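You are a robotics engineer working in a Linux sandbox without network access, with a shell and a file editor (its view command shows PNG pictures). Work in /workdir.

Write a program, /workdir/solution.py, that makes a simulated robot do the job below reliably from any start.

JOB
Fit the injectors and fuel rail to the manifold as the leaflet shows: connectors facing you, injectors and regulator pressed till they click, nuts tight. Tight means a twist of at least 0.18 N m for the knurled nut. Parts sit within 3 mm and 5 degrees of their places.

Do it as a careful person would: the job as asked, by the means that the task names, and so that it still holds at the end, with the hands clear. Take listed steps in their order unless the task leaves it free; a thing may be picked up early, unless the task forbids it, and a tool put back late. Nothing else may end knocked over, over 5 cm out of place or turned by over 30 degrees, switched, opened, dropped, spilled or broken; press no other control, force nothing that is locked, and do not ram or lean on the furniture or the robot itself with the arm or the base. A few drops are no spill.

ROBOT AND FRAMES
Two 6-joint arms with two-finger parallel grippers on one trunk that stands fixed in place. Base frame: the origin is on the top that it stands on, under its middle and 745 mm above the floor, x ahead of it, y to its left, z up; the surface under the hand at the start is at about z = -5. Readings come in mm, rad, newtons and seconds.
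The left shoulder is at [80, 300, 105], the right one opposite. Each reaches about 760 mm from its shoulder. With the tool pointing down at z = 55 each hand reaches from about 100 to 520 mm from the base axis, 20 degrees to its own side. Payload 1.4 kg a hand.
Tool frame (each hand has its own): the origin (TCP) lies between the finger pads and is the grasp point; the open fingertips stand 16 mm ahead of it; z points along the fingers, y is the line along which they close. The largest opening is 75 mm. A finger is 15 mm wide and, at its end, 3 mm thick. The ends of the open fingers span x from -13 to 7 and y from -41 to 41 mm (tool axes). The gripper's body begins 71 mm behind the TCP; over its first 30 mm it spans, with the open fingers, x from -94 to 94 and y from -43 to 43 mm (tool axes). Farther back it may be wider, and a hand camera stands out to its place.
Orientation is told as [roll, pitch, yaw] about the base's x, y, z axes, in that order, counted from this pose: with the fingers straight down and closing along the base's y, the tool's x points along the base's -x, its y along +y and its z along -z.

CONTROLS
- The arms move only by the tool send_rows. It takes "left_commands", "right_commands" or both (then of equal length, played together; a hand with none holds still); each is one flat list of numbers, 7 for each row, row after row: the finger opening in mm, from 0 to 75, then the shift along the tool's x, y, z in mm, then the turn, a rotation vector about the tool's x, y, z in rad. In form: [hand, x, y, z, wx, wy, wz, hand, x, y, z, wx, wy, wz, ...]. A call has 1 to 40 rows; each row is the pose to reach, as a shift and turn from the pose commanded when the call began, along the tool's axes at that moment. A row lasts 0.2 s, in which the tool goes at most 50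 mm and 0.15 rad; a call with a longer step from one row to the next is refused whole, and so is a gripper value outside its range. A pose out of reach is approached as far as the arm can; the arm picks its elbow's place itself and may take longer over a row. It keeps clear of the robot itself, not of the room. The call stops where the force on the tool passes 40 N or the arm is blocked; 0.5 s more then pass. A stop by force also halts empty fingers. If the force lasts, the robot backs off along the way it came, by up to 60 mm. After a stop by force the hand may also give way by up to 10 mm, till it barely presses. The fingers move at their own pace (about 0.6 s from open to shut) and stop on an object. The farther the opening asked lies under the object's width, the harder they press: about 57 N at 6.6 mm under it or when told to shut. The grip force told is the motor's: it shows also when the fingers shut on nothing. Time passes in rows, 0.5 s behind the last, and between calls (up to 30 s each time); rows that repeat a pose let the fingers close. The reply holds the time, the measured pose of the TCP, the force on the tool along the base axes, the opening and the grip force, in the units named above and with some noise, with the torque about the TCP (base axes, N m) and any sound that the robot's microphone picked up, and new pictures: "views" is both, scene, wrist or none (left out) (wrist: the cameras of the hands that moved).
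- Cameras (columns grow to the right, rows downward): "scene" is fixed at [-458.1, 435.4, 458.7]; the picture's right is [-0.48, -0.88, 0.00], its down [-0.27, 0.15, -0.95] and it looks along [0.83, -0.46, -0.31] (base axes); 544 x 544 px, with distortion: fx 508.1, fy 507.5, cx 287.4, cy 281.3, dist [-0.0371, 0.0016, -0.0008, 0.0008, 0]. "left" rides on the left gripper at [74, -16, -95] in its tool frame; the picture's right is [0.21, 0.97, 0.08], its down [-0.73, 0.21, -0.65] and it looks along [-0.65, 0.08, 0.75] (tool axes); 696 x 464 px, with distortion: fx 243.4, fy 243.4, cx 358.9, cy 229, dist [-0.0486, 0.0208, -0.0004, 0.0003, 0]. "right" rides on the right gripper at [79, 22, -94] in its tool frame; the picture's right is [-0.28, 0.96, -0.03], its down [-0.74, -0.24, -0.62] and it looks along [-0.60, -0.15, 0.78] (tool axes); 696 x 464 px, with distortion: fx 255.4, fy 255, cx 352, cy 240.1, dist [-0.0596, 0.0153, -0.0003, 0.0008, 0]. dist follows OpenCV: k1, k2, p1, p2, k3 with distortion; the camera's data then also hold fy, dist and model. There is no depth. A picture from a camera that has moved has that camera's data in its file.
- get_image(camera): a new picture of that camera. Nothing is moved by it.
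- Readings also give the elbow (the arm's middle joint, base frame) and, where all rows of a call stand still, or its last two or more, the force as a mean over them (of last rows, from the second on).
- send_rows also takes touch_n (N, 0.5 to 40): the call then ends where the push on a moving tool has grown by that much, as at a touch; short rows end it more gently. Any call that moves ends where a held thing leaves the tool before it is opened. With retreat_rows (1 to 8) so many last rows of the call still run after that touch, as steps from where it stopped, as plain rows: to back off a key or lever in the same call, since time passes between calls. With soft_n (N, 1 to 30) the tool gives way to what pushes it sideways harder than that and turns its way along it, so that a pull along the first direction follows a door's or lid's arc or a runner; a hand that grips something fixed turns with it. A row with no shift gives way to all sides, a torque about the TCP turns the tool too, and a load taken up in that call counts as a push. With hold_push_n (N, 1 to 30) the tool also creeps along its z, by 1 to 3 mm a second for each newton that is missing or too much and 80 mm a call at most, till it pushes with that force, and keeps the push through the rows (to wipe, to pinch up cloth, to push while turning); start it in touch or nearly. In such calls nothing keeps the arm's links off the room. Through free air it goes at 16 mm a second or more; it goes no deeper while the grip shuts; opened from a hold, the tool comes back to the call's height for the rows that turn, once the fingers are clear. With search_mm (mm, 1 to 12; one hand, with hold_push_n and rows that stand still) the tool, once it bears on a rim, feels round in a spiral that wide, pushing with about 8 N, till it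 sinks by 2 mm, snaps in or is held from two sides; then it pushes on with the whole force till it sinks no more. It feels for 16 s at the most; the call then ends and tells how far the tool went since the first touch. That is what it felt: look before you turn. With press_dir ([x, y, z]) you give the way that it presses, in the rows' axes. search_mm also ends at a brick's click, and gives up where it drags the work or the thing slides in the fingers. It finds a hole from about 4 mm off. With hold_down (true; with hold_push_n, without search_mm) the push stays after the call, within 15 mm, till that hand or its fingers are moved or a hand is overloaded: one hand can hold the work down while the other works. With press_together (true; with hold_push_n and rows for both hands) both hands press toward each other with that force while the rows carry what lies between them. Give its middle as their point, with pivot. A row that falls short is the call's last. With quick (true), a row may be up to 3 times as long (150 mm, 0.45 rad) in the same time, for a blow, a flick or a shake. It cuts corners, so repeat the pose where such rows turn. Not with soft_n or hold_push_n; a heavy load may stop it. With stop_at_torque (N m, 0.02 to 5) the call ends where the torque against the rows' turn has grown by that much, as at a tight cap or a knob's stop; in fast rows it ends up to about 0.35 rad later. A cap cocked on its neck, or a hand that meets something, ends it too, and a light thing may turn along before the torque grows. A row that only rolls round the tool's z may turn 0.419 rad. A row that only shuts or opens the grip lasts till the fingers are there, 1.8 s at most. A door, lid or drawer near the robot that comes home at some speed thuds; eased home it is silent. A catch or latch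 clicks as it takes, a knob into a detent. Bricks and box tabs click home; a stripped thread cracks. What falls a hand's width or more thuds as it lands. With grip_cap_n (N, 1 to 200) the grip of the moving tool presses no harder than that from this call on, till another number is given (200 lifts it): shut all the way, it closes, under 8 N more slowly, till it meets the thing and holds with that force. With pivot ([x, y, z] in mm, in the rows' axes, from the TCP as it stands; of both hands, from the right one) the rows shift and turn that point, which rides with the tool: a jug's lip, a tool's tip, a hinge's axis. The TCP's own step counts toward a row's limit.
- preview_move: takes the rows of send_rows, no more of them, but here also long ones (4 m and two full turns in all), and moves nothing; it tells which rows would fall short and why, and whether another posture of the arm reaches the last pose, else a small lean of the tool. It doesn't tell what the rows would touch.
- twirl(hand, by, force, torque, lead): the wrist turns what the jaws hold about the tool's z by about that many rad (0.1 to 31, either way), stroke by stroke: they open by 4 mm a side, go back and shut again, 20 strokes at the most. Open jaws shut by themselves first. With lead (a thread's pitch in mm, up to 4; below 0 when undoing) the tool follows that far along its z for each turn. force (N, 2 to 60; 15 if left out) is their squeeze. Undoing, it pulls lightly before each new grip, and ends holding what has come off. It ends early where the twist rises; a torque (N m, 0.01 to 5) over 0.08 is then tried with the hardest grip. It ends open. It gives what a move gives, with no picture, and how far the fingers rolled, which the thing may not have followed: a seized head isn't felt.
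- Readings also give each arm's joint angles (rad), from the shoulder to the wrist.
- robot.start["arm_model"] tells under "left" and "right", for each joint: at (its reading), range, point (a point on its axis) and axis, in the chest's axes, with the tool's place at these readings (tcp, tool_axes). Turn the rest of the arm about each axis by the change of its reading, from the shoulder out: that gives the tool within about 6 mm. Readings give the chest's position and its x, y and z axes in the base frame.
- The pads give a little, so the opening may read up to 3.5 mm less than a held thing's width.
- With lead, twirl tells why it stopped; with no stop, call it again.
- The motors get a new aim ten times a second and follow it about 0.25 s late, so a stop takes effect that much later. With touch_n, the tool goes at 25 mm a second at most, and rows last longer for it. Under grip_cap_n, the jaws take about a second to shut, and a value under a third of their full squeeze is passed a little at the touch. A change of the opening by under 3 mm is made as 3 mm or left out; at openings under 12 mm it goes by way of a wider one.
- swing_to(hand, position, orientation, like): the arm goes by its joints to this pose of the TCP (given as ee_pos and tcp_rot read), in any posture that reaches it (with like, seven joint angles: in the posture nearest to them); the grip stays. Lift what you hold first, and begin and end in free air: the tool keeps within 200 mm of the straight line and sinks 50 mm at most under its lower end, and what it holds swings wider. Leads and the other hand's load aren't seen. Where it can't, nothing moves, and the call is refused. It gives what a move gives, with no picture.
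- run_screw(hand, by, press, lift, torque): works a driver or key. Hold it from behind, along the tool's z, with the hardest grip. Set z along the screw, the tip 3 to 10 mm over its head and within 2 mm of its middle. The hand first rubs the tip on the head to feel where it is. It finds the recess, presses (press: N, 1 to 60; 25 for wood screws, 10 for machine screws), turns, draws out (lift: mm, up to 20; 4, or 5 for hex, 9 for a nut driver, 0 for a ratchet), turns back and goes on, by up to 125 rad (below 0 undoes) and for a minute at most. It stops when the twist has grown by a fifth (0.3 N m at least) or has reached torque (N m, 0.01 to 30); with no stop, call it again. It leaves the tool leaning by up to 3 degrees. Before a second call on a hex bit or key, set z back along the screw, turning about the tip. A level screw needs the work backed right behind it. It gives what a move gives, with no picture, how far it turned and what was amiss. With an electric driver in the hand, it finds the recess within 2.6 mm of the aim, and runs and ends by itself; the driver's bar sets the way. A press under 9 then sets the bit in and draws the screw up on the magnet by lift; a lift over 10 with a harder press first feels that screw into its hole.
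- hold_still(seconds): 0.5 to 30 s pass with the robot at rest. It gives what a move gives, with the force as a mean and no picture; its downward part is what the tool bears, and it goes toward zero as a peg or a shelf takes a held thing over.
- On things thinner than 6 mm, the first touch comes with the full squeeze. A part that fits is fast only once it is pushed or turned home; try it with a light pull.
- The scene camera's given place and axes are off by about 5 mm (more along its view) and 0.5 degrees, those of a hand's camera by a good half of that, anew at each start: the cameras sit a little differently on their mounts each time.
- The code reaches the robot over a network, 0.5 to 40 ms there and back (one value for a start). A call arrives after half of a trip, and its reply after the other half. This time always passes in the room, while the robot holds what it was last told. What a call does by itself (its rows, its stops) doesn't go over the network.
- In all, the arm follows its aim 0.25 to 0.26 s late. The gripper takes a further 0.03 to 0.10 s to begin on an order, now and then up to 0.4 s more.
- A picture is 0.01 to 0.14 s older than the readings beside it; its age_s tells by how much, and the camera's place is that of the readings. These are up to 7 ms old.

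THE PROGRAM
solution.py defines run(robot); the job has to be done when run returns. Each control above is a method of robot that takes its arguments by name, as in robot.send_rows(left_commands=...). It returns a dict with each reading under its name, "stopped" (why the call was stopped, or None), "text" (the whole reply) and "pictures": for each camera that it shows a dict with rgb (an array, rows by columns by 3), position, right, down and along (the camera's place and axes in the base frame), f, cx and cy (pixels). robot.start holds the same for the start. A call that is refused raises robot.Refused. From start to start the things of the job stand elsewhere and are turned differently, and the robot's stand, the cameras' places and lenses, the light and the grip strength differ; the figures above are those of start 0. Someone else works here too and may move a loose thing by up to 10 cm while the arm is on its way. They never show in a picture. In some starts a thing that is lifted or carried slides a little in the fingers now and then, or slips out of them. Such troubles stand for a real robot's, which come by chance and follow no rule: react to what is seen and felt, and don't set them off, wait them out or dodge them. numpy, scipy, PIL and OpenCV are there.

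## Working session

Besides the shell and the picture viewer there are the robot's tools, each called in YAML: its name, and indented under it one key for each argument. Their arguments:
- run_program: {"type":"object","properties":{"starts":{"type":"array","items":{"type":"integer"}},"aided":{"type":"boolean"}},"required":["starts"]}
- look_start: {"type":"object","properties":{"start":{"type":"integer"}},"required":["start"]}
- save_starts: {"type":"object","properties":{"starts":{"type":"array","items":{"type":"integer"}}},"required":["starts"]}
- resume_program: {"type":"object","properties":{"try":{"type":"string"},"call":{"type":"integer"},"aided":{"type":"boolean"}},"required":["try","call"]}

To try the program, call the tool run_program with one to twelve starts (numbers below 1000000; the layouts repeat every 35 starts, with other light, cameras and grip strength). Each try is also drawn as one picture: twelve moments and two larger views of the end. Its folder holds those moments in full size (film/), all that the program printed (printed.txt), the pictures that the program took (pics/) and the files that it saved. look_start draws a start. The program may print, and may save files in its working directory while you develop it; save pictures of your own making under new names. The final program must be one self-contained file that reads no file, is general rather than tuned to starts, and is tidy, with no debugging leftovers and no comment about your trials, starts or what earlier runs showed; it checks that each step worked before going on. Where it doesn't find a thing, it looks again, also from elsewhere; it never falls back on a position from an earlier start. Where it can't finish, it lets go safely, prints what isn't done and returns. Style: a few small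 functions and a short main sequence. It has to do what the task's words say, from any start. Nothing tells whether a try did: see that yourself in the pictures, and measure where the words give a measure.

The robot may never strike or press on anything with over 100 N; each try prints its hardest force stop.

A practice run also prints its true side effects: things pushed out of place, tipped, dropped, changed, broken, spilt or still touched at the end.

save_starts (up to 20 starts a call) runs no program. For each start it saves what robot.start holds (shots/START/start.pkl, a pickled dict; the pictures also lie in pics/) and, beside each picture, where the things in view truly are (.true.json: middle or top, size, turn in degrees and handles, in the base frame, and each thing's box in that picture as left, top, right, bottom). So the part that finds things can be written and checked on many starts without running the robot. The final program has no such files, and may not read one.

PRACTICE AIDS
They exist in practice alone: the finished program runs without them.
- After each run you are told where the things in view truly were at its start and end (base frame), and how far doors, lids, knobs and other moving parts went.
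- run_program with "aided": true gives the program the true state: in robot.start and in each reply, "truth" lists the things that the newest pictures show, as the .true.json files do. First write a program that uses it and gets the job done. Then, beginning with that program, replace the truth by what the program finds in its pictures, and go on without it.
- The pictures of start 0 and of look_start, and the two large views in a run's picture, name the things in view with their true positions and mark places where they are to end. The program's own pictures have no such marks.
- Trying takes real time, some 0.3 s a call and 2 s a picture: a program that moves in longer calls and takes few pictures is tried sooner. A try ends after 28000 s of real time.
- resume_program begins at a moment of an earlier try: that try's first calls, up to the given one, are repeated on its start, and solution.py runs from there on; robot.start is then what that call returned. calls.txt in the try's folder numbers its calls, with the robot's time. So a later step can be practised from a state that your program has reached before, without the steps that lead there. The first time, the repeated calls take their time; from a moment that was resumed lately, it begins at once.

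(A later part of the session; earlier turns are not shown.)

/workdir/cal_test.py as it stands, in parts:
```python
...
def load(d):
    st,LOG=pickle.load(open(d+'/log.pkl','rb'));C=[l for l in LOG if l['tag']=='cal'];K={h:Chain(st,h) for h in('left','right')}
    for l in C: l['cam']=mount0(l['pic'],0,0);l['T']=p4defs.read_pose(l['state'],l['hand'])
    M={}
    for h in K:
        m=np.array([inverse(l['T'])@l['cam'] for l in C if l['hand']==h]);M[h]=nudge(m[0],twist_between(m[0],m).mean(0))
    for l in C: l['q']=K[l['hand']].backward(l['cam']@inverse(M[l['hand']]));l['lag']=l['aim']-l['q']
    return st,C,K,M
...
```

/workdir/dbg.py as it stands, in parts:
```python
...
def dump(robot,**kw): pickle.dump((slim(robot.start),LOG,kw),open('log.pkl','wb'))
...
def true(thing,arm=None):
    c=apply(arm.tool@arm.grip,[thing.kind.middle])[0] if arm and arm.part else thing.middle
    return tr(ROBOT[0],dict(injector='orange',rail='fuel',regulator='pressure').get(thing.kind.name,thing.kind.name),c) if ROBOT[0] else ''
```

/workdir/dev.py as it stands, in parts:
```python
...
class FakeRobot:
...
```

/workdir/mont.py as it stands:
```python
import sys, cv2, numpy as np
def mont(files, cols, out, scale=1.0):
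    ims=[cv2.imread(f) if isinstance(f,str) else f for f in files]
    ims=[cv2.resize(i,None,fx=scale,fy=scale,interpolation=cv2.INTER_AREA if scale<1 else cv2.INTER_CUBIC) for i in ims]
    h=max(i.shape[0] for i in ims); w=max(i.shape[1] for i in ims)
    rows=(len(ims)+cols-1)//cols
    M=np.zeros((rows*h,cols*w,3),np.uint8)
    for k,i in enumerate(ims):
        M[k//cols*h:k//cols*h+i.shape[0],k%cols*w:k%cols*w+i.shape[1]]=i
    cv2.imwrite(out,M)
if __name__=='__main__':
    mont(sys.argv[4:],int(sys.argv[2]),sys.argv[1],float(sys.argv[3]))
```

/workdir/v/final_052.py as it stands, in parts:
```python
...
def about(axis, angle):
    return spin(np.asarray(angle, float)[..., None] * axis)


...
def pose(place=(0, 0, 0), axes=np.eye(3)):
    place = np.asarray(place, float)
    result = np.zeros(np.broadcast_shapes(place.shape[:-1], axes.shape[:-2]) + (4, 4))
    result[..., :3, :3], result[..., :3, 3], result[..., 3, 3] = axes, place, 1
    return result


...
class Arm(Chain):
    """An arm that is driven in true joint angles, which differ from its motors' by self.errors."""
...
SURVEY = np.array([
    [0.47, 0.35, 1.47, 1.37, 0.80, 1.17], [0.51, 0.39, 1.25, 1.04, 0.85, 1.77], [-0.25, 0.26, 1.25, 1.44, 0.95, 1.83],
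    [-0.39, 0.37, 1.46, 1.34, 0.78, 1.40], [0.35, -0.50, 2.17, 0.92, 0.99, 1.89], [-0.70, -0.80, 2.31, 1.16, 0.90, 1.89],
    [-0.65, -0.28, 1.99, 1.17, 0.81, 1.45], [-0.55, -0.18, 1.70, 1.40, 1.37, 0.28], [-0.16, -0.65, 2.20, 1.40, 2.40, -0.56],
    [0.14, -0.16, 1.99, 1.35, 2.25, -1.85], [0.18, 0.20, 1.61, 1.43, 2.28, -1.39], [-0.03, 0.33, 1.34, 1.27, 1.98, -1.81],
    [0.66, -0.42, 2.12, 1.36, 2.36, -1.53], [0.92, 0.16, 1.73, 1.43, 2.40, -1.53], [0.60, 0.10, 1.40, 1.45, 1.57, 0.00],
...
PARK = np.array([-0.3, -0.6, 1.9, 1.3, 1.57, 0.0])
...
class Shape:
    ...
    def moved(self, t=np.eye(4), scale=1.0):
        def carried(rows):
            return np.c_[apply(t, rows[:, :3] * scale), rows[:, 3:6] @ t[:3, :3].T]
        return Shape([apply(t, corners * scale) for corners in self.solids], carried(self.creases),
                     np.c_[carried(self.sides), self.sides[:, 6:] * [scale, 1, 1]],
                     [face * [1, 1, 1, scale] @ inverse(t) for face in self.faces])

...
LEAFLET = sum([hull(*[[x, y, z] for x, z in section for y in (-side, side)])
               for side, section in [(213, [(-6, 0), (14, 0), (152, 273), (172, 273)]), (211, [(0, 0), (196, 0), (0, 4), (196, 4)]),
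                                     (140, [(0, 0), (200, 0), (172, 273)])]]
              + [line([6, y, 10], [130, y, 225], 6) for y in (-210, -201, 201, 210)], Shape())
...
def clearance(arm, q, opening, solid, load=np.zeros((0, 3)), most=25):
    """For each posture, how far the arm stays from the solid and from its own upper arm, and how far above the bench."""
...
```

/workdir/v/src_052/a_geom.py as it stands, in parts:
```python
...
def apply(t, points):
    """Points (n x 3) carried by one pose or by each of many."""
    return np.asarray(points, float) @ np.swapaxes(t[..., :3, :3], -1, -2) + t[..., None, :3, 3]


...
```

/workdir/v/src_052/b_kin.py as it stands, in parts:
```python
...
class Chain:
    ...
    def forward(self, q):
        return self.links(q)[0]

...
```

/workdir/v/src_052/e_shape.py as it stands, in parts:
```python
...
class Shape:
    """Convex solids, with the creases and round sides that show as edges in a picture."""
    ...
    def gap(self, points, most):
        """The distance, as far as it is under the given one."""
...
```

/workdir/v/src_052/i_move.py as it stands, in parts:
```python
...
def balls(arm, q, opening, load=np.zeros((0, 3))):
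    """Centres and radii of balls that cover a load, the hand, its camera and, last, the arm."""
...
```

run_program:
  starts: [117,118,119,120,121,122,123,124,125,126]
  aided: false

```text
start 117: the program ran to its end; ended at 2529 s after 1707 calls; force stops 0; side effects: none; picture: runs/053_start117/film.png
truly, at the start (base frame, mm): injector seal middle [71.0, 100.0, -4.0], turned -17.0 degrees; injector seal middle [184.0, -175.0, -4.0], turned -75.0 degrees; injector seal middle [404.0, -335.0, -4.0], turned -108.0 degrees; fuel rail middle [272.0, -127.0, 15.0], turned -83.0 degrees; rail spacer middle [439.0, -327.0, 24.0], turned 90.0 degrees; orange injector middle [291.0, 100.0, 0.0], turned -43.0 degrees; orange injector middle [461.0, 276.0, 0.0], turned -34.0 degrees; orange injector middle [292.0, -91.0, 0.0], turned 2.0 degrees; orange injector middle [353.0, -182.0, 8.0], turned -176.0 degrees; knurled nut middle [604.0, 99.0, -2.0], turned 177.0 degrees; knurled nut middle [130.0, -58.0, -2.0], turned -158.0 degrees; pressure regulator middle [504.0, -340.0, 10.0], turned 121.0 degrees; injector stand middle [420.0, 153.0, 11.0], turned -50.0 degrees; regulator stand middle [280.0, -418.0, 21.0], turned -73.0 degrees; leaflet middle [644.0, -136.0, 113.0], turned -90.0 degrees; leaflet middle [454.0, 645.0, 113.0], turned 179.0 degrees
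truly, at the end (base frame, mm): injector seal middle [403.0, -235.0, 38.0], turned -115.0 degrees; injector seal middle [395.0, -157.0, 38.0], turned 87.0 degrees; fuel rail middle [404.0, -121.0, 122.0], turned -84.0 degrees; rail spacer middle [425.0, -193.0, 71.0], turned 68.0 degrees; orange injector middle [387.0, -158.0, 68.0], turned -83.0 degrees; orange injector middle [396.0, -235.0, 68.0], turned -83.0 degrees; orange injector middle [370.0, -5.0, 68.0], turned -84.0 degrees; orange injector middle [379.0, -81.0, 69.0], turned -84.0 degrees; knurled nut middle [425.0, -193.0, 117.0], turned -67.0 degrees; pressure regulator middle [406.0, -273.0, 164.0], turned -77.0 degrees; regulator stand middle [280.0, -418.0, 21.0], turned -73.0 degrees; injector stand middle [420.0, 153.0, 11.0], turned -50.0 degrees
All parts are fitted.

start 118: the program ran to its end; ended at 2395 s after 1569 calls; force stops 0; side effects: none; picture: runs/053_start118/film.png
truly, at the start (base frame, mm): injector seal middle [324.0, 308.0, 5.0], turned 28.0 degrees; injector seal middle [136.0, -44.0, 5.0], turned 81.0 degrees; injector seal middle [456.0, -406.0, 5.0], turned -29.0 degrees; injector seal middle [280.0, 364.0, 5.0], turned -162.0 degrees; fuel rail middle [254.0, -126.0, 25.0], turned -89.0 degrees; rail spacer middle [186.0, -394.0, 35.0], turned 23.0 degrees; rail spacer middle [358.0, -335.0, 35.0], turned 32.0 degrees; orange injector middle [335.0, 89.0, 12.0], turned 38.0 degrees; orange injector middle [218.0, 224.0, 10.0], turned -7.0 degrees; orange injector middle [289.0, 173.0, 10.0], turned 154.0 degrees; orange injector middle [499.0, 193.0, 10.0], turned 180.0 degrees; knurled nut middle [448.0, 102.0, 8.0], turned -79.0 degrees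; knurled nut middle [306.0, -237.0, 8.0], turned 62.0 degrees; pressure regulator middle [325.0, -474.0, 20.0], turned 166.0 degrees; injector stand middle [391.0, 169.0, 15.0], turned -89.0 degrees; regulator stand middle [282.0, -365.0, 11.0], turned -127.0 degrees
truly, at the end (base frame, mm): injector seal middle [373.0, -162.0, 50.0], turned 148.0 degrees; injector seal middle [372.0, -81.0, 50.0], turned -81.0 degrees; injector seal middle [374.0, -244.0, 50.0], turned 121.0 degrees; fuel rail middle [386.0, -125.0, 139.0], turned -89.0 degrees; rail spacer middle [401.0, -203.0, 85.0], turned 30.0 degrees; orange injector middle [363.0, 1.0, 82.0], turned -89.0 degrees; orange injector middle [366.0, -244.0, 82.0], turned -89.0 degrees; orange injector middle [364.0, -81.0, 82.0], turned -88.0 degrees; orange injector middle [365.0, -162.0, 82.0], turned -90.0 degrees; knurled nut middle [399.0, -39.0, 134.0], turned 171.0 degrees; knurled nut middle [402.0, -203.0, 134.0], turned -150.0 degrees; pressure regulator middle [373.0, -286.0, 184.0], turned -80.0 degrees; regulator stand middle [282.0, -365.0, 11.0], turned -127.0 degrees; injector stand middle [391.0, 169.0, 15.0], turned -89.0 degrees; leaflet middle [510.0, 590.0, 132.0], turned 179.0 degrees
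Taking up the seal anew, as the right arm stopped: stopped in row 5 (right hand): the held thing left the tool; the commanded pose is now the measured one.
All parts are fitted.

start 119: the program ran to its end; ended at 1306 s after 714 calls; force stops 1, the hardest at 40 N; side effects: none; picture: runs/053_start119/film.png
truly, at the start (base frame, mm): injector seal middle [534.0, 82.0, 3.0], turned -78.0 degrees; injector seal middle [210.0, 27.0, 3.0], turned -80.0 degrees; injector seal middle [331.0, -352.0, 3.0], turned -177.0 degrees; fuel rail middle [285.0, -112.0, 21.0], turned -103.0 degrees; rail spacer middle [447.0, -484.0, 30.0], turned 24.0 degrees; orange injector middle [482.0, 90.0, 7.0], turned -79.0 degrees; orange injector middle [484.0, 54.0, 12.0], turned 89.0 degrees; orange injector middle [627.0, 129.0, 7.0], turned -165.0 degrees; orange injector middle [220.0, 114.0, 7.0], turned -62.0 degrees; knurled nut middle [309.0, 274.0, 5.0], turned 102.0 degrees; knurled nut middle [388.0, 380.0, 5.0], turned -40.0 degrees; pressure regulator middle [132.0, -145.0, 17.0], turned -105.0 degrees; injector stand middle [482.0, 230.0, 12.0], turned -59.0 degrees; regulator stand middle [206.0, -361.0, 27.0], turned -114.0 degrees; leaflet middle [620.0, -181.0, 135.0], turned -100.0 degrees; leaflet middle [665.0, 592.0, 135.0], turned 169.0 degrees
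truly, at the end (base frame, mm): injector seal middle [370.0, -135.0, 44.0], turned -97.0 degrees; injector seal middle [384.0, -64.0, 44.0], turned 158.0 degrees; injector seal middle [398.0, 9.0, 44.0], turned 71.0 degrees; injector seal middle [107.0, -327.0, 7.0], turned 61.0 degrees; fuel rail middle [285.0, -112.0, 21.0], turned -103.0 degrees; rail spacer middle [447.0, -484.0, 30.0], turned 24.0 degrees; orange injector middle [482.0, 89.0, 7.0], turned -77.0 degrees; orange injector middle [484.0, 54.0, 12.0], turned 89.0 degrees; orange injector middle [627.0, 129.0, 7.0], turned -165.0 degrees; orange injector middle [220.0, 114.0, 7.0], turned -62.0 degrees; knurled nut middle [309.0, 274.0, 5.0], turned 102.0 degrees; knurled nut middle [388.0, 380.0, 5.0], turned -40.0 degrees; pressure regulator middle [132.0, -145.0, 17.0], turned -105.0 degrees; regulator stand middle [206.0, -361.0, 27.0], turned -114.0 degrees; injector stand middle [482.0, 230.0, 12.0], turned -59.0 degrees; leaflet middle [620.0, -181.0, 135.0], turned -100.0 degrees
Taking up the seal anew, as the fingers missed the seal.
Taking up the seal anew, as the right arm stopped: stopped in row 6 (right hand): the held thing left the tool; the commanded pose is now the measured one.
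Taking up the seal anew, as the right arm stopped: stopped in row 11 (right hand): the held thing left the tool; the commanded pose is now the measured one.
Taking up the seal anew, as no hand can take the seal.
Taking up the seal anew, as the right arm stopped: stopped in row 9 (right hand): the force on the tool passed its limit at 40 N (the readings are from after the stop); the commanded pose is now the measured one.
Taking up the seal anew, as no hand can get at the seal.
Taking up the seal anew, as no hand can get at the seal.
Taking up the seal anew, as no hand can get at the seal.
Taking up the seal anew, as no hand can get at the seal.
Taking up the seal anew, as no hand can get at the seal.
Taking up the seal anew, as no hand can get at the seal.
Taking up the seal anew, as no hand can get at the seal.
Taking up the seal anew, as no hand can get at the seal.
Taking up the seal anew, as no hand can get at the seal.
Taking up the seal anew, as no hand can get at the seal.
Taking up the seal anew, as no hand can get at the seal.
Taking up the seal anew, as no hand can get at the seal.
Taking up the seal anew, as no hand can get at the seal.
Taking up the seal anew, as no hand can get at the seal.
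Taking up the seal anew, as no hand can get at the seal.
Taking up the seal anew, as no hand can get at the seal.
Taking up the seal anew, as no hand can get at the seal.
Taking up the seal anew, as no hand can get at the seal.
Taking up the seal anew, as no hand can get at the seal.
Taking up the seal anew, as no hand can get at the seal.
Taking up the seal anew, as no hand can get at the seal.
Taking up the seal anew, as no hand can get at the seal.
Taking up the seal anew, as no hand can get at the seal.
Taking up the seal anew, as no hand can get at the seal.
Stopped, as a seal could not be fitted. Not fitted: seal, spacer, spacer, injector, injector, injector, injector, rail, nut, nut, regulator.

start 120: the program ran to its end; ended at 2897 s after 1815 calls; force stops 0; side effects: none; picture: runs/053_start120/film.png
truly, at the start (base frame, mm): injector seal middle [568.0, 258.0, -5.0], turned 83.0 degrees; injector seal middle [326.0, 220.0, -5.0], turned -97.0 degrees; injector seal middle [378.0, -444.0, -5.0], turned -51.0 degrees; fuel rail middle [246.0, -43.0, 13.0], turned -81.0 degrees; rail spacer middle [435.0, -404.0, 23.0], turned 129.0 degrees; rail spacer middle [218.0, -431.0, 23.0], turned -129.0 degrees; orange injector middle [426.0, -86.0, 36.0], turned -63.0 degrees; orange injector middle [548.0, 270.0, 5.0], turned 147.0 degrees; orange injector middle [275.0, 341.0, 0.0], turned 94.0 degrees; orange injector middle [308.0, -17.0, 0.0], turned 171.0 degrees; knurled nut middle [435.0, 310.0, -2.0], turned 112.0 degrees; knurled nut middle [196.0, -236.0, -2.0], turned -70.0 degrees; pressure regulator middle [308.0, -482.0, 9.0], turned 80.0 degrees; regulator stand middle [304.0, -398.0, 0.0], turned -95.0 degrees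; injector stand middle [415.0, 120.0, 4.0], turned -92.0 degrees; leaflet middle [498.0, 597.0, 133.0], turned -177.0 degrees
truly, at the end (base frame, mm): injector seal middle [392.0, -254.0, 36.0], turned -36.0 degrees; injector seal middle [384.0, -106.0, 36.0], turned 107.0 degrees; injector seal middle [388.0, -180.0, 36.0], turned 142.0 degrees; fuel rail middle [399.0, -146.0, 117.0], turned -87.0 degrees; rail spacer middle [415.0, -215.0, 67.0], turned -74.0 degrees; orange injector middle [377.0, -106.0, 65.0], turned -88.0 degrees; orange injector middle [381.0, -180.0, 65.0], turned -88.0 degrees; orange injector middle [385.0, -254.0, 65.0], turned -87.0 degrees; orange injector middle [373.0, -33.0, 65.0], turned -87.0 degrees; knurled nut middle [415.0, -215.0, 112.0], turned -41.0 degrees; knurled nut middle [408.0, -68.0, 112.0], turned -26.0 degrees; pressure regulator middle [392.0, -292.0, 156.0], turned -126.0 degrees; regulator stand middle [304.0, -398.0, 0.0], turned -95.0 degrees; injector stand middle [415.0, 120.0, 4.0], turned -92.0 degrees; leaflet middle [498.0, 597.0, 133.0], turned -177.0 degrees
Taking up the seal anew, as the fingers missed the seal.
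Taking up the seal anew, as the fingers missed the seal.
Taking up the seal anew, as the left arm stopped: stopped in row 5 (left hand): the held thing left the tool; the commanded pose is now the measured one.
Taking up the injector anew, as the injector is gone.
Taking up the rail anew, as the right arm stopped: stopped in row 4 (right hand): the held thing left the tool; the commanded pose is now the measured one.
All parts are fitted.

start 121: the program ran to its end; ended at 2779 s after 1831 calls; force stops 0; side effects: none; picture: runs/053_start121/film.png
truly, at the start (base frame, mm): injector seal middle [501.0, 57.0, 3.0], turned 136.0 degrees; injector seal middle [471.0, 23.0, 3.0], turned -128.0 degrees; injector seal middle [304.0, 222.0, 3.0], turned 97.0 degrees; injector seal middle [269.0, 121.0, 3.0], turned 171.0 degrees; fuel rail middle [326.0, -158.0, 23.0], turned -78.0 degrees; rail spacer middle [533.0, -488.0, 33.0], turned -97.0 degrees; rail spacer middle [584.0, -510.0, 33.0], turned -67.0 degrees; orange injector middle [459.0, 51.0, 8.0], turned -128.0 degrees; orange injector middle [115.0, 46.0, 8.0], turned -151.0 degrees; orange injector middle [149.0, -80.0, 8.0], turned -142.0 degrees; orange injector middle [205.0, -207.0, 8.0], turned -102.0 degrees; knurled nut middle [373.0, -432.0, 6.0], turned 113.0 degrees; knurled nut middle [486.0, -548.0, 6.0], turned 128.0 degrees; pressure regulator middle [519.0, -403.0, 19.0], turned -5.0 degrees; injector stand middle [470.0, 127.0, 20.0], turned -9.0 degrees; leaflet middle [444.0, 579.0, 130.0], turned -163.0 degrees
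truly, at the end (base frame, mm): injector seal middle [410.0, -146.0, 48.0], turned 63.0 degrees; injector seal middle [394.0, -65.0, 49.0], turned -167.0 degrees; injector seal middle [441.0, -305.0, 48.0], turned 3.0 degrees; injector seal middle [425.0, -226.0, 49.0], turned -86.0 degrees; fuel rail middle [432.0, -186.0, 137.0], turned -79.0 degrees; rail spacer middle [430.0, -100.0, 83.0], turned -102.0 degrees; rail spacer middle [461.0, -260.0, 83.0], turned -52.0 degrees; orange injector middle [386.0, -67.0, 80.0], turned -81.0 degrees; orange injector middle [434.0, -307.0, 80.0], turned -79.0 degrees; orange injector middle [418.0, -227.0, 80.0], turned -79.0 degrees; orange injector middle [402.0, -147.0, 80.0], turned -79.0 degrees; knurled nut middle [429.0, -100.0, 132.0], turned 96.0 degrees; knurled nut middle [461.0, -260.0, 132.0], turned 61.0 degrees; pressure regulator middle [448.0, -346.0, 181.0], turned -146.0 degrees; regulator stand middle [463.0, -413.0, 9.0], turned -96.0 degrees; leaflet middle [443.0, 581.0, 130.0], turned -164.0 degrees
All parts are fitted.

start 122: the program ran to its end; ended at 2601 s after 1708 calls; force stops 1, the hardest at 40 N; side effects: none; picture: runs/053_start122/film.png
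truly, at the start (base frame, mm): injector seal middle [618.0, 219.0, 2.0], turned 141.0 degrees; injector seal middle [359.0, 122.0, 2.0], turned 149.0 degrees; injector seal middle [279.0, 265.0, 2.0], turned 103.0 degrees; injector seal middle [500.0, -109.0, 2.0], turned 77.0 degrees; fuel rail middle [132.0, -177.0, 20.0], turned 173.0 degrees; rail spacer middle [272.0, -386.0, 29.0], turned 16.0 degrees; rail spacer middle [363.0, -367.0, 29.0], turned 174.0 degrees; orange injector middle [385.0, 207.0, 6.0], turned -41.0 degrees; orange injector middle [99.0, 67.0, 6.0], turned 168.0 degrees; orange injector middle [549.0, 297.0, 6.0], turned -133.0 degrees; knurled nut middle [316.0, -438.0, 4.0], turned 15.0 degrees; pressure regulator middle [265.0, -101.0, 16.0], turned -73.0 degrees; injector stand middle [483.0, 176.0, 11.0], turned -139.0 degrees; regulator stand middle [175.0, -335.0, 7.0], turned -144.0 degrees; leaflet middle [638.0, -150.0, 127.0], turned -97.0 degrees; leaflet middle [620.0, 575.0, 127.0], turned 166.0 degrees
truly, at the end (base frame, mm): injector seal middle [347.0, -243.0, 43.0], turned -70.0 degrees; injector seal middle [374.0, -96.0, 43.0], turned 121.0 degrees; injector seal middle [360.0, -170.0, 43.0], turned -57.0 degrees; injector seal middle [387.0, -23.0, 43.0], turned 176.0 degrees; fuel rail middle [379.0, -139.0, 124.0], turned -100.0 degrees; rail spacer middle [378.0, -212.0, 75.0], turned 66.0 degrees; rail spacer middle [406.0, -64.0, 75.0], turned -149.0 degrees; orange injector middle [339.0, -242.0, 72.0], turned -100.0 degrees; orange injector middle [353.0, -169.0, 72.0], turned -100.0 degrees; orange injector middle [367.0, -95.0, 72.0], turned -99.0 degrees; orange injector middle [380.0, -21.0, 72.0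], turned -102.0 degrees; knurled nut middle [379.0, -211.0, 119.0], turned 149.0 degrees; knurled nut middle [406.0, -64.0, 119.0], turned -62.0 degrees; pressure regulator middle [339.0, -281.0, 164.0], turned 105.0 degrees; regulator stand middle [175.0, -335.0, 7.0], turned -144.0 degrees; injector stand middle [483.0, 176.0, 11.0], turned -139.0 degrees
Taking up the seal anew, as the right arm stopped: stopped in row 12 (right hand): the force on the tool passed its limit at 40 N (the readings are from after the stop); the commanded pose is now the measured one.
Taking up the seal anew, as the right arm stopped: stopped in row 5 (right hand): the held thing left the tool; the commanded pose is now the measured one.
Taking up the injector anew, as the left arm stopped: a row fell short.
Taking up the injector anew, as the left arm stopped: a row fell short.
Taking up the regulator anew, as the regulator is gone.
Taking up the regulator anew, as the right arm stopped: stopped in row 5 (right hand): the held thing left the tool; the commanded pose is now the measured one.
All parts are fitted.

start 123: the program ran to its end; ended at 3093 s after 1997 calls; force stops 0; side effects: none; picture: runs/053_start123/film.png
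truly, at the start (base frame, mm): injector seal middle [547.0, 254.0, 2.0], turned -121.0 degrees; injector seal middle [495.0, 196.0, 2.0], turned -121.0 degrees; injector seal middle [188.0, 176.0, 2.0], turned -112.0 degrees; fuel rail middle [255.0, 35.0, 20.0], turned -90.0 degrees; rail spacer middle [206.0, -295.0, 30.0], turned -120.0 degrees; rail spacer middle [132.0, 37.0, 30.0], turned 66.0 degrees; orange injector middle [253.0, 411.0, 6.0], turned 63.0 degrees; orange injector middle [327.0, 292.0, 6.0], turned -40.0 degrees; orange injector middle [290.0, 220.0, 6.0], turned -104.0 degrees; orange injector middle [447.0, 473.0, 6.0], turned -103.0 degrees; knurled nut middle [313.0, -30.0, 4.0], turned -55.0 degrees; knurled nut middle [327.0, -396.0, 4.0], turned -93.0 degrees; injector stand middle [468.0, 306.0, 11.0], turned -131.0 degrees; regulator stand middle [291.0, -194.0, 7.0], turned -147.0 degrees; leaflet middle [640.0, -68.0, 130.0], turned -100.0 degrees
truly, at the end (base frame, mm): injector seal middle [371.0, -87.0, 44.0], turned 127.0 degrees; injector seal middle [385.0, 63.0, 44.0], turned 65.0 degrees; injector seal middle [392.0, 139.0, 44.0], turned -140.0 degrees; fuel rail middle [394.0, 21.0, 126.0], turned -95.0 degrees; rail spacer middle [400.0, -52.0, 76.0], turned -54.0 degrees; orange injector middle [371.0, -11.0, 73.0], turned -94.0 degrees; orange injector middle [378.0, 64.0, 73.0], turned -95.0 degrees; orange injector middle [385.0, 139.0, 73.0], turned -95.0 degrees; orange injector middle [364.0, -87.0, 73.0], turned -96.0 degrees; knurled nut middle [400.0, -52.0, 121.0], turned -42.0 degrees; pressure regulator middle [366.0, -125.0, 166.0], turned -138.0 degrees; regulator stand middle [291.0, -194.0,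 7.0], turned -147.0 degrees; injector stand middle [468.0, 306.0, 11.0], turned -131.0 degrees
Taking up the seal anew, as the left arm stopped: stopped in row 7 (left hand): the held thing left the tool; the commanded pose is now the measured one.
Taking up the seal anew, as the left arm stopped: stopped in row 5 (left hand): the held thing left the tool; the commanded pose is now the measured one.
Taking up the seal anew, as the seal was left to rock.
Taking up the seal anew, as no hand can take the seal.
Taking up the nut anew, as the left arm stopped: stopped in row 8 (left hand): the held thing left the tool; the commanded pose is now the measured one.
Taking up the nut anew, as the nut is gone.
Taking up the nut anew, as the left arm stopped: stopped in row 5 (left hand): the held thing left the tool; the commanded pose is now the measured one.
Taking up the nut anew, as the nut is gone.
All parts are fitted.

start 124: the program ran to its end; ended at 2422 s after 1586 calls; force stops 0; side effects: none; picture: runs/053_start124/film.png
truly, at the start (base frame, mm): injector seal middle [322.0, -357.0, 4.0], turned -8.0 degrees; injector seal middle [159.0, 293.0, 4.0], turned 79.0 degrees; injector seal middle [215.0, 248.0, 4.0], turned 46.0 degrees; injector seal middle [470.0, -431.0, 4.0], turned 140.0 degrees; fuel rail middle [194.0, -164.0, 24.0], turned 86.0 degrees; rail spacer middle [377.0, -402.0, 34.0], turned 84.0 degrees; rail spacer middle [436.0, -363.0, 34.0], turned -58.0 degrees; orange injector middle [282.0, 157.0, 9.0], turned -167.0 degrees; orange injector middle [437.0, 313.0, 9.0], turned -136.0 degrees; orange injector middle [125.0, 83.0, 9.0], turned -76.0 degrees; orange injector middle [433.0, 53.0, 14.0], turned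 90.0 degrees; knurled nut middle [277.0, 265.0, 7.0], turned -151.0 degrees; pressure regulator middle [248.0, -476.0, 19.0], turned 20.0 degrees; injector stand middle [401.0, 177.0, 14.0], turned -102.0 degrees; regulator stand middle [250.0, -398.0, 9.0], turned -100.0 degrees; leaflet middle [605.0, -211.0, 134.0], turned -90.0 degrees
truly, at the end (base frame, mm): injector seal middle [350.0, -96.0, 49.0], turned -176.0 degrees; injector seal middle [344.0, -259.0, 49.0], turned 139.0 degrees; injector seal middle [353.0, -14.0, 49.0], turned 103.0 degrees; injector seal middle [347.0, -177.0, 49.0], turned 19.0 degrees; fuel rail middle [362.0, -141.0, 138.0], turned -92.0 degrees; rail spacer middle [372.0, -218.0, 83.0], turned 42.0 degrees; rail spacer middle [380.0, -56.0, 83.0], turned -90.0 degrees; orange injector middle [342.0, -96.0, 80.0], turned -93.0 degrees; orange injector middle [336.0, -259.0, 80.0], turned -91.0 degrees; orange injector middle [339.0, -177.0, 80.0], turned -92.0 degrees; orange injector middle [345.0, -14.0, 80.0], turned -92.0 degrees; knurled nut middle [373.0, -219.0, 132.0], turned -41.0 degrees; knurled nut middle [379.0, -56.0, 132.0], turned 76.0 degrees; pressure regulator middle [340.0, -300.0, 181.0], turned 123.0 degrees; regulator stand middle [250.0, -398.0, 9.0], turned -100.0 degrees; injector stand middle [401.0, 177.0, 14.0], turned -102.0 degrees
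All parts are fitted.

start 125: the program ran to its end; ended at 2682 s after 1690 calls; force stops 0; side effects: none; picture: runs/053_start125/film.png
truly, at the start (base frame, mm): injector seal middle [187.0, 0.0, -2.0], turned -141.0 degrees; injector seal middle [484.0, -408.0, -2.0], turned 56.0 degrees; injector seal middle [133.0, -516.0, -2.0], turned -20.0 degrees; injector seal middle [502.0, 89.0, -2.0], turned -135.0 degrees; fuel rail middle [288.0, -189.0, 18.0], turned 92.0 degrees; rail spacer middle [341.0, -423.0, 27.0], turned 71.0 degrees; rail spacer middle [322.0, -526.0, 27.0], turned 108.0 degrees; orange injector middle [566.0, 145.0, 3.0], turned -5.0 degrees; orange injector middle [207.0, 40.0, 3.0], turned -73.0 degrees; orange injector middle [200.0, 217.0, 3.0], turned -127.0 degrees; orange injector middle [274.0, 137.0, 3.0], turned 113.0 degrees; knurled nut middle [457.0, 239.0, 1.0], turned -169.0 degrees; knurled nut middle [103.0, -163.0, 1.0], turned 133.0 degrees; pressure regulator middle [183.0, -176.0, 12.0], turned 146.0 degrees; injector stand middle [401.0, 90.0, 8.0], turned -113.0 degrees; regulator stand middle [253.0, -492.0, 4.0], turned -89.0 degrees
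truly, at the end (base frame, mm): injector seal middle [360.0, -67.0, 42.0], turned -138.0 degrees; injector seal middle [369.0, -225.0, 42.0], turned 27.0 degrees; injector seal middle [372.0, -304.0, 42.0], turned 57.0 degrees; injector seal middle [364.0, -146.0, 42.0], turned -59.0 degrees; fuel rail middle [380.0, -188.0, 128.0], turned -87.0 degrees; rail spacer middle [389.0, -105.0, 75.0], turned 90.0 degrees; rail spacer middle [397.0, -263.0, 75.0], turned 78.0 degrees; orange injector middle [361.0, -225.0, 72.0], turned -88.0 degrees; orange injector middle [365.0, -304.0, 72.0], turned -87.0 degrees; orange injector middle [357.0, -146.0, 72.0], turned -87.0 degrees; orange injector middle [353.0, -67.0, 72.0], turned -86.0 degrees; knurled nut middle [398.0, -263.0, 123.0], turned 52.0 degrees; knurled nut middle [389.0, -105.0, 123.0], turned 100.0 degrees; pressure regulator middle [373.0, -345.0, 170.0], turned -155.0 degrees; regulator stand middle [253.0, -492.0, 4.0], turned -89.0 degrees; leaflet middle [479.0, 555.0, 136.0], turned -177.0 degrees
Taking up the seal anew, as the right arm stopped: stopped in row 5 (right hand): the held thing left the tool; the commanded pose is now the measured one.
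Taking up the injector anew, as the injector doesn't go in.
Taking up the injector anew, as the left arm stopped: stopped in row 15 (left hand): the held thing left the tool; the commanded pose is now the measured one.
Taking up the injector anew, as the right arm stopped: stopped in row 5 (right hand): the held thing left the tool; the commanded pose is now the measured one.
All parts are fitted.

start 126: the program ran to its end; ended at 2853 s after 2033 calls; force stops 1, the hardest at 40 N; side effects: none; picture: runs/053_start126/film.png
truly, at the start (base frame, mm): injector seal middle [404.0, -202.0, -4.0], turned -179.0 degrees; injector seal middle [314.0, 284.0, -4.0], turned -28.0 degrees; injector seal middle [517.0, 296.0, -4.0], turned 136.0 degrees; injector seal middle [363.0, -251.0, -4.0], turned -24.0 degrees; fuel rail middle [252.0, 0.0, 13.0], turned -56.0 degrees; rail spacer middle [429.0, -151.0, 22.0], turned 97.0 degrees; orange injector middle [367.0, 341.0, 0.0], turned 41.0 degrees; orange injector middle [253.0, 325.0, 0.0], turned -61.0 degrees; orange injector middle [642.0, 320.0, 0.0], turned -50.0 degrees; orange injector middle [340.0, 218.0, 0.0], turned 79.0 degrees; knurled nut middle [418.0, 480.0, -1.0], turned 166.0 degrees; knurled nut middle [528.0, 389.0, -1.0], turned -77.0 degrees; pressure regulator middle [311.0, -266.0, 9.0], turned -65.0 degrees; injector stand middle [435.0, 346.0, 5.0], turned -89.0 degrees; regulator stand middle [266.0, -183.0, 19.0], turned -80.0 degrees; leaflet middle [658.0, -55.0, 116.0], turned -103.0 degrees
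truly, at the end (base frame, mm): injector seal middle [398.0, 29.0, 35.0], turned 73.0 degrees; injector seal middle [422.0, 168.0, 35.0], turned 29.0 degrees; injector seal middle [410.0, 99.0, 35.0], turned 165.0 degrees; injector seal middle [386.0, -41.0, 35.0], turned -165.0 degrees; fuel rail middle [415.0, 59.0, 112.0], turned -100.0 degrees; rail spacer middle [439.0, 129.0, 65.0], turned 107.0 degrees; rail spacer middle [416.0, -10.0, 65.0], turned -172.0 degrees; orange injector middle [403.0, 100.0, 63.0], turned -100.0 degrees; orange injector middle [391.0, 30.0, 62.0], turned -99.0 degrees; orange injector middle [380.0, -40.0, 62.0], turned -97.0 degrees; orange injector middle [415.0, 169.0, 63.0], turned -100.0 degrees; knurled nut middle [416.0, -10.0, 107.0], turned -77.0 degrees; knurled nut middle [440.0, 129.0, 107.0], turned -19.0 degrees; pressure regulator middle [379.0, -75.0, 150.0], turned 155.0 degrees; regulator stand middle [266.0, -183.0, 19.0], turned -80.0 degrees; injector stand middle [435.0, 346.0, 5.0], turned -89.0 degrees
Taking up the seal anew, as the left arm stopped: stopped in row 11 (left hand): the force on the tool passed its limit at 40 N (the readings are from after the stop); the commanded pose is now the measured one.
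Taking up the injector anew, as the left arm stopped: stopped in row 4 (left hand): the held thing left the tool; the commanded pose is now the measured one.
All parts are fitted.
```

```bash
cd /workdir
cat > t1.py <<'EOF'
from dev import *
E={}
for f in glob.glob('runs/04*/truth.pkl'):
    n=int(f.split('start')[1].split('/')[0])
    for t in pickle.load(open(f,'rb'))[1]:
        if t['name']=='leaflet': E.setdefault((n%35,abs(t['centre'][1])>450,t['centre'][1]>0),[]).append((n,t))
st=pickle.load(open('shots/32/start.pkl','rb'));A=[Arm(FakeRobot(st),h) for h in('left','right')]
print(list(E.values())[0][0])
extra={25:(473,673,127,-170),28:(491,575,130,-174),32:(317,557,138,-166),16:(444,579,130,-163),20:(479,555,136,-177)}
L=[(k[0],*v[0][1]['centre'],v[0][1]['yaw'],sorted({tuple(t['centre']) for n,t in v})) for k,v in sorted(E.items())]+[(k,*v,[]) for k,v in extra.items()]
pickle.dump(L,open('v/easels.pkl','wb'))
Q=np.vstack([PARK,SURVEY,PARK]);q=np.vstack([np.linspace(a,b,10,endpoint=False) for a,b in zip(Q,Q[1:])])
for k,x,y,z,yaw,al in L:
    s=LEAFLET.moved(pose([x,y,0],about(Z,np.radians(yaw+90)))@pose([-97,0,0]))
    g=np.array([clearance(a,q,0,s,most=70)[0] for a in A])
    if g.min()<45 or len(al)>1: print(k,x,y,z,yaw,'gap %.0f at %.1f'%(g.min(),g.argmin()%len(q)/10-1),al if len(al)>1 else '')
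EOF
python3 t1.py; grep -n -A28 "^def find_neighbours" src/h_find.py
```

```text
(76, {'name': 'leaflet', 'centre': [384.0, 649.0, 141.0], 'size': [451.0, 207.0, 285.0], 'yaw': -168.0, 'tilt': 0, 'foot_top_z': [-2.0, 283.0]})
0 670.0 -68.0 118.0 -76.0 gap 33 at 7.6 
0 411.0 700.0 118.0 -175.0 gap 33 at 7.6 
1 632.0 56.0 127.0 -81.0 gap 33 at 7.6 
2 655.0 -86.0 127.0 -82.0 gap 33 at 7.6 
2 456.0 559.0 127.0 -174.0 gap -20 at 2.9 
3 640.0 -39.0 134.0 -93.0 gap 33 at 7.6 
4 632.0 1.0 131.0 -78.0 gap 33 at 7.6 
4 392.0 665.0 131.0 -171.0 gap 22 at 6.1 
5 650.0 45.0 133.0 -96.0 gap 33 at 7.6 
6 675.0 -125.0 141.0 -76.0 gap 33 at 7.6 
6 384.0 649.0 141.0 -168.0 gap 15 at 6.0 
7 668.0 -12.0 127.0 -78.0 gap 33 at 7.6 
8 645.0 54.0 143.0 -73.0 gap 33 at 7.6 
9 627.0 -130.0 129.0 -96.0 gap 33 at 7.6 
10 672.0 -15.0 139.0 -78.0 gap 33 at 7.6 
11 632.0 -11.0 121.0 -83.0 gap 33 at 7.6 
12 644.0 -136.0 113.0 -90.0 gap 33 at 7.6 
12 454.0 645.0 113.0 179.0 gap 24 at 6.1 
13 655.0 -119.0 132.0 -89.0 gap 33 at 7.6 
13 510.0 590.0 132.0 179.0 gap 9 at 2.8 
14 620.0 -181.0 135.0 -100.0 gap 33 at 7.6 
15 629.0 -50.0 133.0 -84.0 gap 33 at 7.6 
15 498.0 597.0 133.0 -177.0 gap 12 at 2.9 
16 698.0 -195.0 130.0 -80.0 gap 33 at 7.6 
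16 443.0 581.0 130.0 -163.0 gap -12 at 6.8 [(443.0, 581.0, 130.0), (443.0, 582.0, 130.0)]
17 638.0 -150.0 127.0 -97.0 gap 33 at 7.6 
18 640.0 -68.0 130.0 -100.0 gap 33 at 7.6 
19 605.0 -211.0 134.0 -90.0 gap 33 at 7.6 
20 641.0 -211.0 136.0 -88.0 gap 33 at 7.6 
20 479.0 555.0 136.0 -177.0 gap -24 at 2.9 
21 658.0 -55.0 116.0 -103.0 gap 33 at 7.6 
22 585.0 -130.0 127.0 -102.0 gap 33 at 7.6 
23 663.0 -46.0 124.0 -87.0 gap 33 at 7.6 
24 637.0 -12.0 117.0 -87.0 gap 33 at 7.6 
25 473 673 127 -170 gap 15 at 6.0 
28 491 575 130 -174 gap -9 at 2.9 
32 317 557 138 -166 gap -19 at 5.8 
16 444 579 130 -163 gap -14 at 6.9 
20 479 555 136 -177 gap -24 at 2.9 
107:def find_neighbours(pictures):
108-    """Walls a little beyond the bench's sides, where other things stand."""
109-    def blueness(picture):
110-        rgb = np.log(cv2.blur(picture.rgb * picture.arm.gains, (5, 5)) + 8)
111-        return rgb[..., 2] - rgb[..., 0]
112-
113-    grid = bench_grid(0, 6.0)[15:]
114-    blue = plan_view(pictures, blueness, grid)
115-    bench = cv2.morphologyEx(np.uint8(blue > 0.45 * np.median(blue[:30, 40:-40])), cv2.MORPH_OPEN, np.ones((5, 5)))
116-    rows, walls = bench.any(1), Shape()
117-    for side in (-1, 1):
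118-        ends = np.where(bench, side * grid[..., 1], 0).max(1)[rows]
119-        (slope, y), _ = robust_fit(np.c_[grid[rows, 0, 0], np.ones(len(ends))], ends, (60, 6))
120-        walls += hull(*[[x, side * (slope * x + y + out), z] for x in (140, 900) for out in (12, 400) for z in (0, 295)])
121-    return walls
122-
123-
124-def ramp(values, low, high):
125-    return np.clip((values - low) / (high - low), 0, 1)
126-
127-
128-@functools.lru_cache(maxsize=100)
129-def tint_layer(picture, tint):
130-    """How well each pixel has the tint, on a logarithmic scale."""
131-    rgb = cv2.GaussianBlur(picture.rgb * picture.arm.gains / 255, (0, 0), 0.8)
132-    _, red, yellow = cv2.split(cv2.cvtColor(np.minimum(rgb, 1), cv2.COLOR_RGB2Lab))
133-    blue = (rgb[..., 2] - rgb[..., 0]) / (rgb[..., 2] + rgb[..., 0] + 0.04)
134-    if tint == "green":
135-        share = ramp((rgb[..., 1] - rgb[..., ::2].max(-1)) / (rgb[..., 1] + 0.12), 0.07, 0.16)
```

```bash
cd /workdir && sed -n 25,80p dev.py | cut -c1-220; ls runs/053_start119/pics | wc -l; ls runs/053_start119/pics | tail -4; ls -d runs/*start14 runs/*start49 runs/*start84
```

```text
def dline(im,a,b,col): cv2.line(im,tuple((np.clip(a,-2e3,2e3)*16).astype(int)),tuple((np.clip(b,-2e3,2e3)*16).astype(int)),col,1,cv2.LINE_AA,4)
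def wire(im,f,shape,T,col):
    for c in shape.solids:
        h=ConvexHull(c);uv=f(apply(T,c))
        for k,s in enumerate(h.simplices):
            for m,nb in enumerate(h.neighbors[k]):
                if nb>k and h.equations[k,:3]@h.equations[nb,:3]<.9: a,b=np.delete(s,m);dline(im,uv[a],uv[b],col)
def show(shape,t,views,size=110,out=260,screens=(),gain=1.2,c=None):
    ims=[];c=apply(t,[np.vstack(shape.solids).mean(0)])[0] if c is None else c
    for p in views:
        im,f=vcrop(p,c,size,out,up=Z+.01*X,gain=gain);w=outline(shape,t,p,screens)[0]
        for u in f(w): cv2.circle(im,tuple((u*16).astype(int)),12,(255,0,255),-1,cv2.LINE_AA,4)
        ims.append(im)
    return ims
def setup(s):
    st,arms,P,kw=load_log(f'sv/{s}.pkl');P=[p for p in P if p.tag=='cal'];M,sc=pickle.load(open(f'sv/m{s}.pkl','rb'));balance_colours(arms.values(),P,M,sc)
    return arms,P,M,sc,kw
def plot(series,w=390,h=260,lim=None,title=''):
    im=np.full((h,w,3),255,np.uint8);lo,hi=lim or (min(np.nanmin(s) for s in series),max(np.nanmax(s) for s in series));hi+=1e-9
    for s,c in zip(series,[(0,0,0),(0,0,220),(0,160,0),(220,0,0),(200,0,200),(0,160,200)]):
        p=np.c_[np.linspace(5,w-5,len(s)),h-8-(np.array(s)-lo)/(hi-lo)*(h-28)];cv2.polylines(im,[(p*16).astype(np.int32)],False,c,1,cv2.LINE_AA,4)
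    cv2.putText(im,'%s %.2f..%.2f'%(title,lo,hi),(4,14),0,.45,(0,0,0),1,cv2.LINE_AA);im[-1]=im[:,-1]=0;return im
def unpack(l,arm):
    p=Picture.__new__(Picture);p.__dict__.update(l);p.arm=arm
    if 'jpg' in l: p.rgb=cv2.imdecode(l['jpg'],1)
    return p
def fake_bench(s):
    arms,P,M,sc,kw=setup(s);b=Bench.__new__(Bench);b.arms=list(arms.values());b.manifold,b.scale=M,sc;b.kinds=make_kinds(sc);b.block=MANIFOLD.moved(scale=sc)
    b.fixed=[b.block.moved(M),find_leaflet(kw['pts'],M),find_neighbours(P),TRUNK];b.things=[Thing(b.kinds[n],t) for n,f in pickle.load(open(f'sv/f{s}.pkl','rb')).items() for t in f]
    for a in b.arms: a.aim=a.motors=PARK.copy();a.aim_known=True;a.bias=np.zeros(6);a.reply={a.name+'_gripper_width':0.}
    return b
def load_snap(f,b):
    n,t,L=pickle.load(open(f,'rb'));return b.kinds[n],t,[unpack(l,[a for a in b.arms if a.name==l['hand']][0]) for l in L]
def state(f): return load_state(pickle.load(open(f,'rb')),None)
def to_truth(b,s):
    from t1 import truth
    A=[];B=[];T=truth(s)
    for th in b.things:
        if th.kind.name in('seal','nut','spacer'):
            c=apply(th.pose,[(th.kind.skin.min(0)+th.kind.skin.max(0))/2])[0];L=[t['centre'] for t in T if th.kind.name in t['name']]
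            u=min(L,key=lambda u:norm(u-c))
            if norm(u-c)<45: A.append(c);B.append(u)
    A=np.array(A);B=np.array(B);R=Rotation.align_vectors(B-B.mean(0),A-A.mean(0))[0].as_matrix();W=pose(B.mean(0)-R@A.mean(0),R);return W,apply(W,A)-B
def snaps(run,tag,name):
    S=sorted(glob.glob(f'runs/{run}/s/*_state.pkl'));cache={}
    for f in sorted(glob.glob(f'runs/{run}/s/*_{tag}.pkl')):
        c=int(os.path.basename(f)[:4])
        if pickle.load(open(f,'rb'))[0]!=name: continue
        g=([s for s in S if int(os.path.basename(s)[:4])<=c] or S)[-1 if any(int(os.path.basename(s)[:4])<=c for s in S) else 0]
        if g not in cache: cache={g:state(g)}
        b=cache[g];yield (c,b,*load_snap(f,b))
make_kinds=functools.lru_cache(maxsize=None)(make_kinds)
def pic_calls(run):
    C=[int(l.split()[0]) for l in open(f'runs/{run}/calls.txt') if 'get_image' in l]
    F=[f for f in sorted(glob.glob(f'runs/{run}/pics/*.png'),key=lambda f:int(os.path.basename(f).split('_')[0])) if not os.path.basename(f).startswith('000')]
    return C,F
382
766_right.json
766_right.png
769_right.json
769_right.png
runs/035_start14
runs/036_start14
runs/037_start14
runs/038_start14
runs/043_start49
runs/046_start84
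```

```bash
cd /workdir && cat > t1.py <<'EOF'
from dev import *
E={}
def add(n,t,src):
    if t['name']=='leaflet': E.setdefault((n%35,0 if abs(t['centre'][1])<450 else np.sign(t['centre'][1])),[]).append((src,t))
for f in glob.glob('runs/04*/truth.pkl'):
    for t in pickle.load(open(f,'rb'))[1]: add(int(f.split('start')[1].split('/')[0]),t,'e')
for f in glob.glob('shots/*/pics/*.true.json'):
    J=json.load(open(f));J=J if isinstance(J,list) else next(v for v in J.values() if isinstance(v,list))
    for t in J: add(int(f.split('/')[1]),t,'s')
pickle.dump({k:v[-1][1] for k,v in E.items()},open('v/easels.pkl','wb'))
st=pickle.load(open('shots/32/start.pkl','rb'));A=[Arm(FakeRobot(st),h) for h in('left','right')]
Q=np.vstack([PARK,SURVEY,PARK]);q=np.vstack([np.linspace(a,b,10,endpoint=False) for a,b in zip(Q,Q[1:])])
for k,v in sorted(E.items()):
    t=v[-1][1];x,y,z=t['centre'];w,d,h=t['size']
    s=Shape([apply(pose([x,y,0],about(Z,np.radians(t['yaw']+90))),(c-[97,0,0])*[d/206,w/426,h/273]) for c in LEAFLET.solids])
    g=np.array([(s.gap(c,150)-r).min(1) for c,r in [balls(a,q,0) for a in A]])
    if k[1] or g.min()<50: print(k,t['size'],t['yaw'],'gap %.0f at %.1f'%(g.min(),g.argmin()%len(q)/10-1),sorted({(n,*map(int,t['centre'][:2])) for n,t in v}))
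c,r=balls(A[0],Q,0)
for i in range(len(Q)):
    low=c[i,:,2]-r<300;k=np.argmax(np.where(low,c[i,:,1]+r,-999));cam=A[0].forward(Q[i])@A[0].mount
    print(i-1,'ymax %.0f at'%(c[i,k,1]+r[k]),c[i,k].round(),'eye',cam[:3,3].round(),cam[:3,2])
EOF
python3 t1.py
```

```text
(0, np.float64(1.0)) [391.0, 179.0, 247.0] -175.0 gap 84 at 6.1 [('e', 411, 700)]
(2, np.float64(1.0)) [411.0, 188.0, 260.0] -174.0 gap -20 at 3.0 [('e', 456, 559), ('s', 456, 559)]
(4, np.float64(1.0)) [444.0, 204.0, 281.0] -171.0 gap 26 at 6.3 [('e', 392, 665), ('s', 392, 665)]
(6, np.float64(1.0)) [451.0, 207.0, 285.0] -168.0 gap 10 at 6.1 [('e', 384, 649)]
(8, np.float64(1.0)) [454.0, 208.0, 287.0] -170.0 gap 64 at 6.7 [('s', 418, 718)]
(12, np.float64(1.0)) [389.0, 178.0, 246.0] 179.0 gap 42 at 6.0 [('e', 454, 645)]
(13, np.float64(1.0)) [420.0, 193.0, 265.0] 179.0 gap 9 at 3.0 [('e', 510, 590)]
(15, np.float64(1.0)) [452.0, 207.0, 285.0] -177.0 gap 3 at 6.0 [('e', 498, 597), ('s', 498, 597)]
(16, np.float64(1.0)) [417.0, 191.0, 264.0] -163.0 gap -12 at 6.8 [('e', 443, 581), ('e', 443, 582), ('s', 444, 579)]
(17, np.float64(1.0)) [412.0, 189.0, 260.0] 166.0 gap 26 at 2.8 [('s', 620, 575)]
(20, np.float64(1.0)) [453.0, 208.0, 286.0] -177.0 gap -25 at 3.0 [('e', 479, 555), ('s', 479, 555)]
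(22, np.float64(1.0)) [427.0, 196.0, 270.0] 169.0 gap 43 at 6.5 [('s', 621, 610)]
-1 ymax 398 at [216. 393. 304.] eye [124. 308. 260.] [ 0.86  0.38 -0.34]
0 ymax 310 at [159. 250. 353.] eye [289.  35. 307.] [ 0.04 -0.13 -0.99]
1 ymax 301 at [165. 241. 349.] eye [364. -23. 361.] [ 0.16 -0.17 -0.97]
2 ymax 409 at [403. 404. 293.] eye [463. 265. 377.] [-0.08 -0.   -1.  ]
3 ymax 501 at [452. 461. 271.] eye [442. 311. 307.] [ 0.01 -0.11 -0.99]
4 ymax 397 at [-40. 337. 337.] eye [224. 100. 335.] [ 0.24 -0.05 -0.97]
5 ymax 441 at [180. 401. 324.] eye [253. 292. 330.] [ 0.16  0.07 -0.98]
6 ymax 505 at [277. 465. 328.] eye [307. 316. 341.] [ 0.23  0.07 -0.97]
7 ymax 487 at [282. 482. 291.] eye [205. 322. 280.] [ 0.56  0.48 -0.67]
8 ymax 468 at [131. 468. 200.] eye [ 60. 391. 279.] [ 0.63  0.52 -0.57]
9 ymax 421 at [328. 401. 316.] eye [327. 401. 304.] [-0.1   0.01 -0.99]
10 ymax 401 at [378. 401. 186.] eye [367. 381. 314.] [ 0.13  0.03 -0.99]
11 ymax 472 at [445. 452. 314.] eye [447. 449. 303.] [ 0.16 -0.27 -0.95]
12 ymax 414 at [ -9. 354. 346.] eye [261. 314. 333.] [ 0.24 -0.04 -0.97]
13 ymax 303 at [ 90. 261. 287.] eye [343. 149. 314.] [ 0.1   0.13 -0.99]
14 ymax 320 at [ 92. 278. 289.] eye [216. 180. 279.] [ 0.69 -0.34 -0.64]
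15 ymax 338 at [ 98. 296. 289.] eye [255. 269. 279.] [ 0.77  0.03 -0.64]
16 ymax 398 at [216. 393. 304.] eye [124. 308. 260.] [ 0.86  0.38 -0.34]
```

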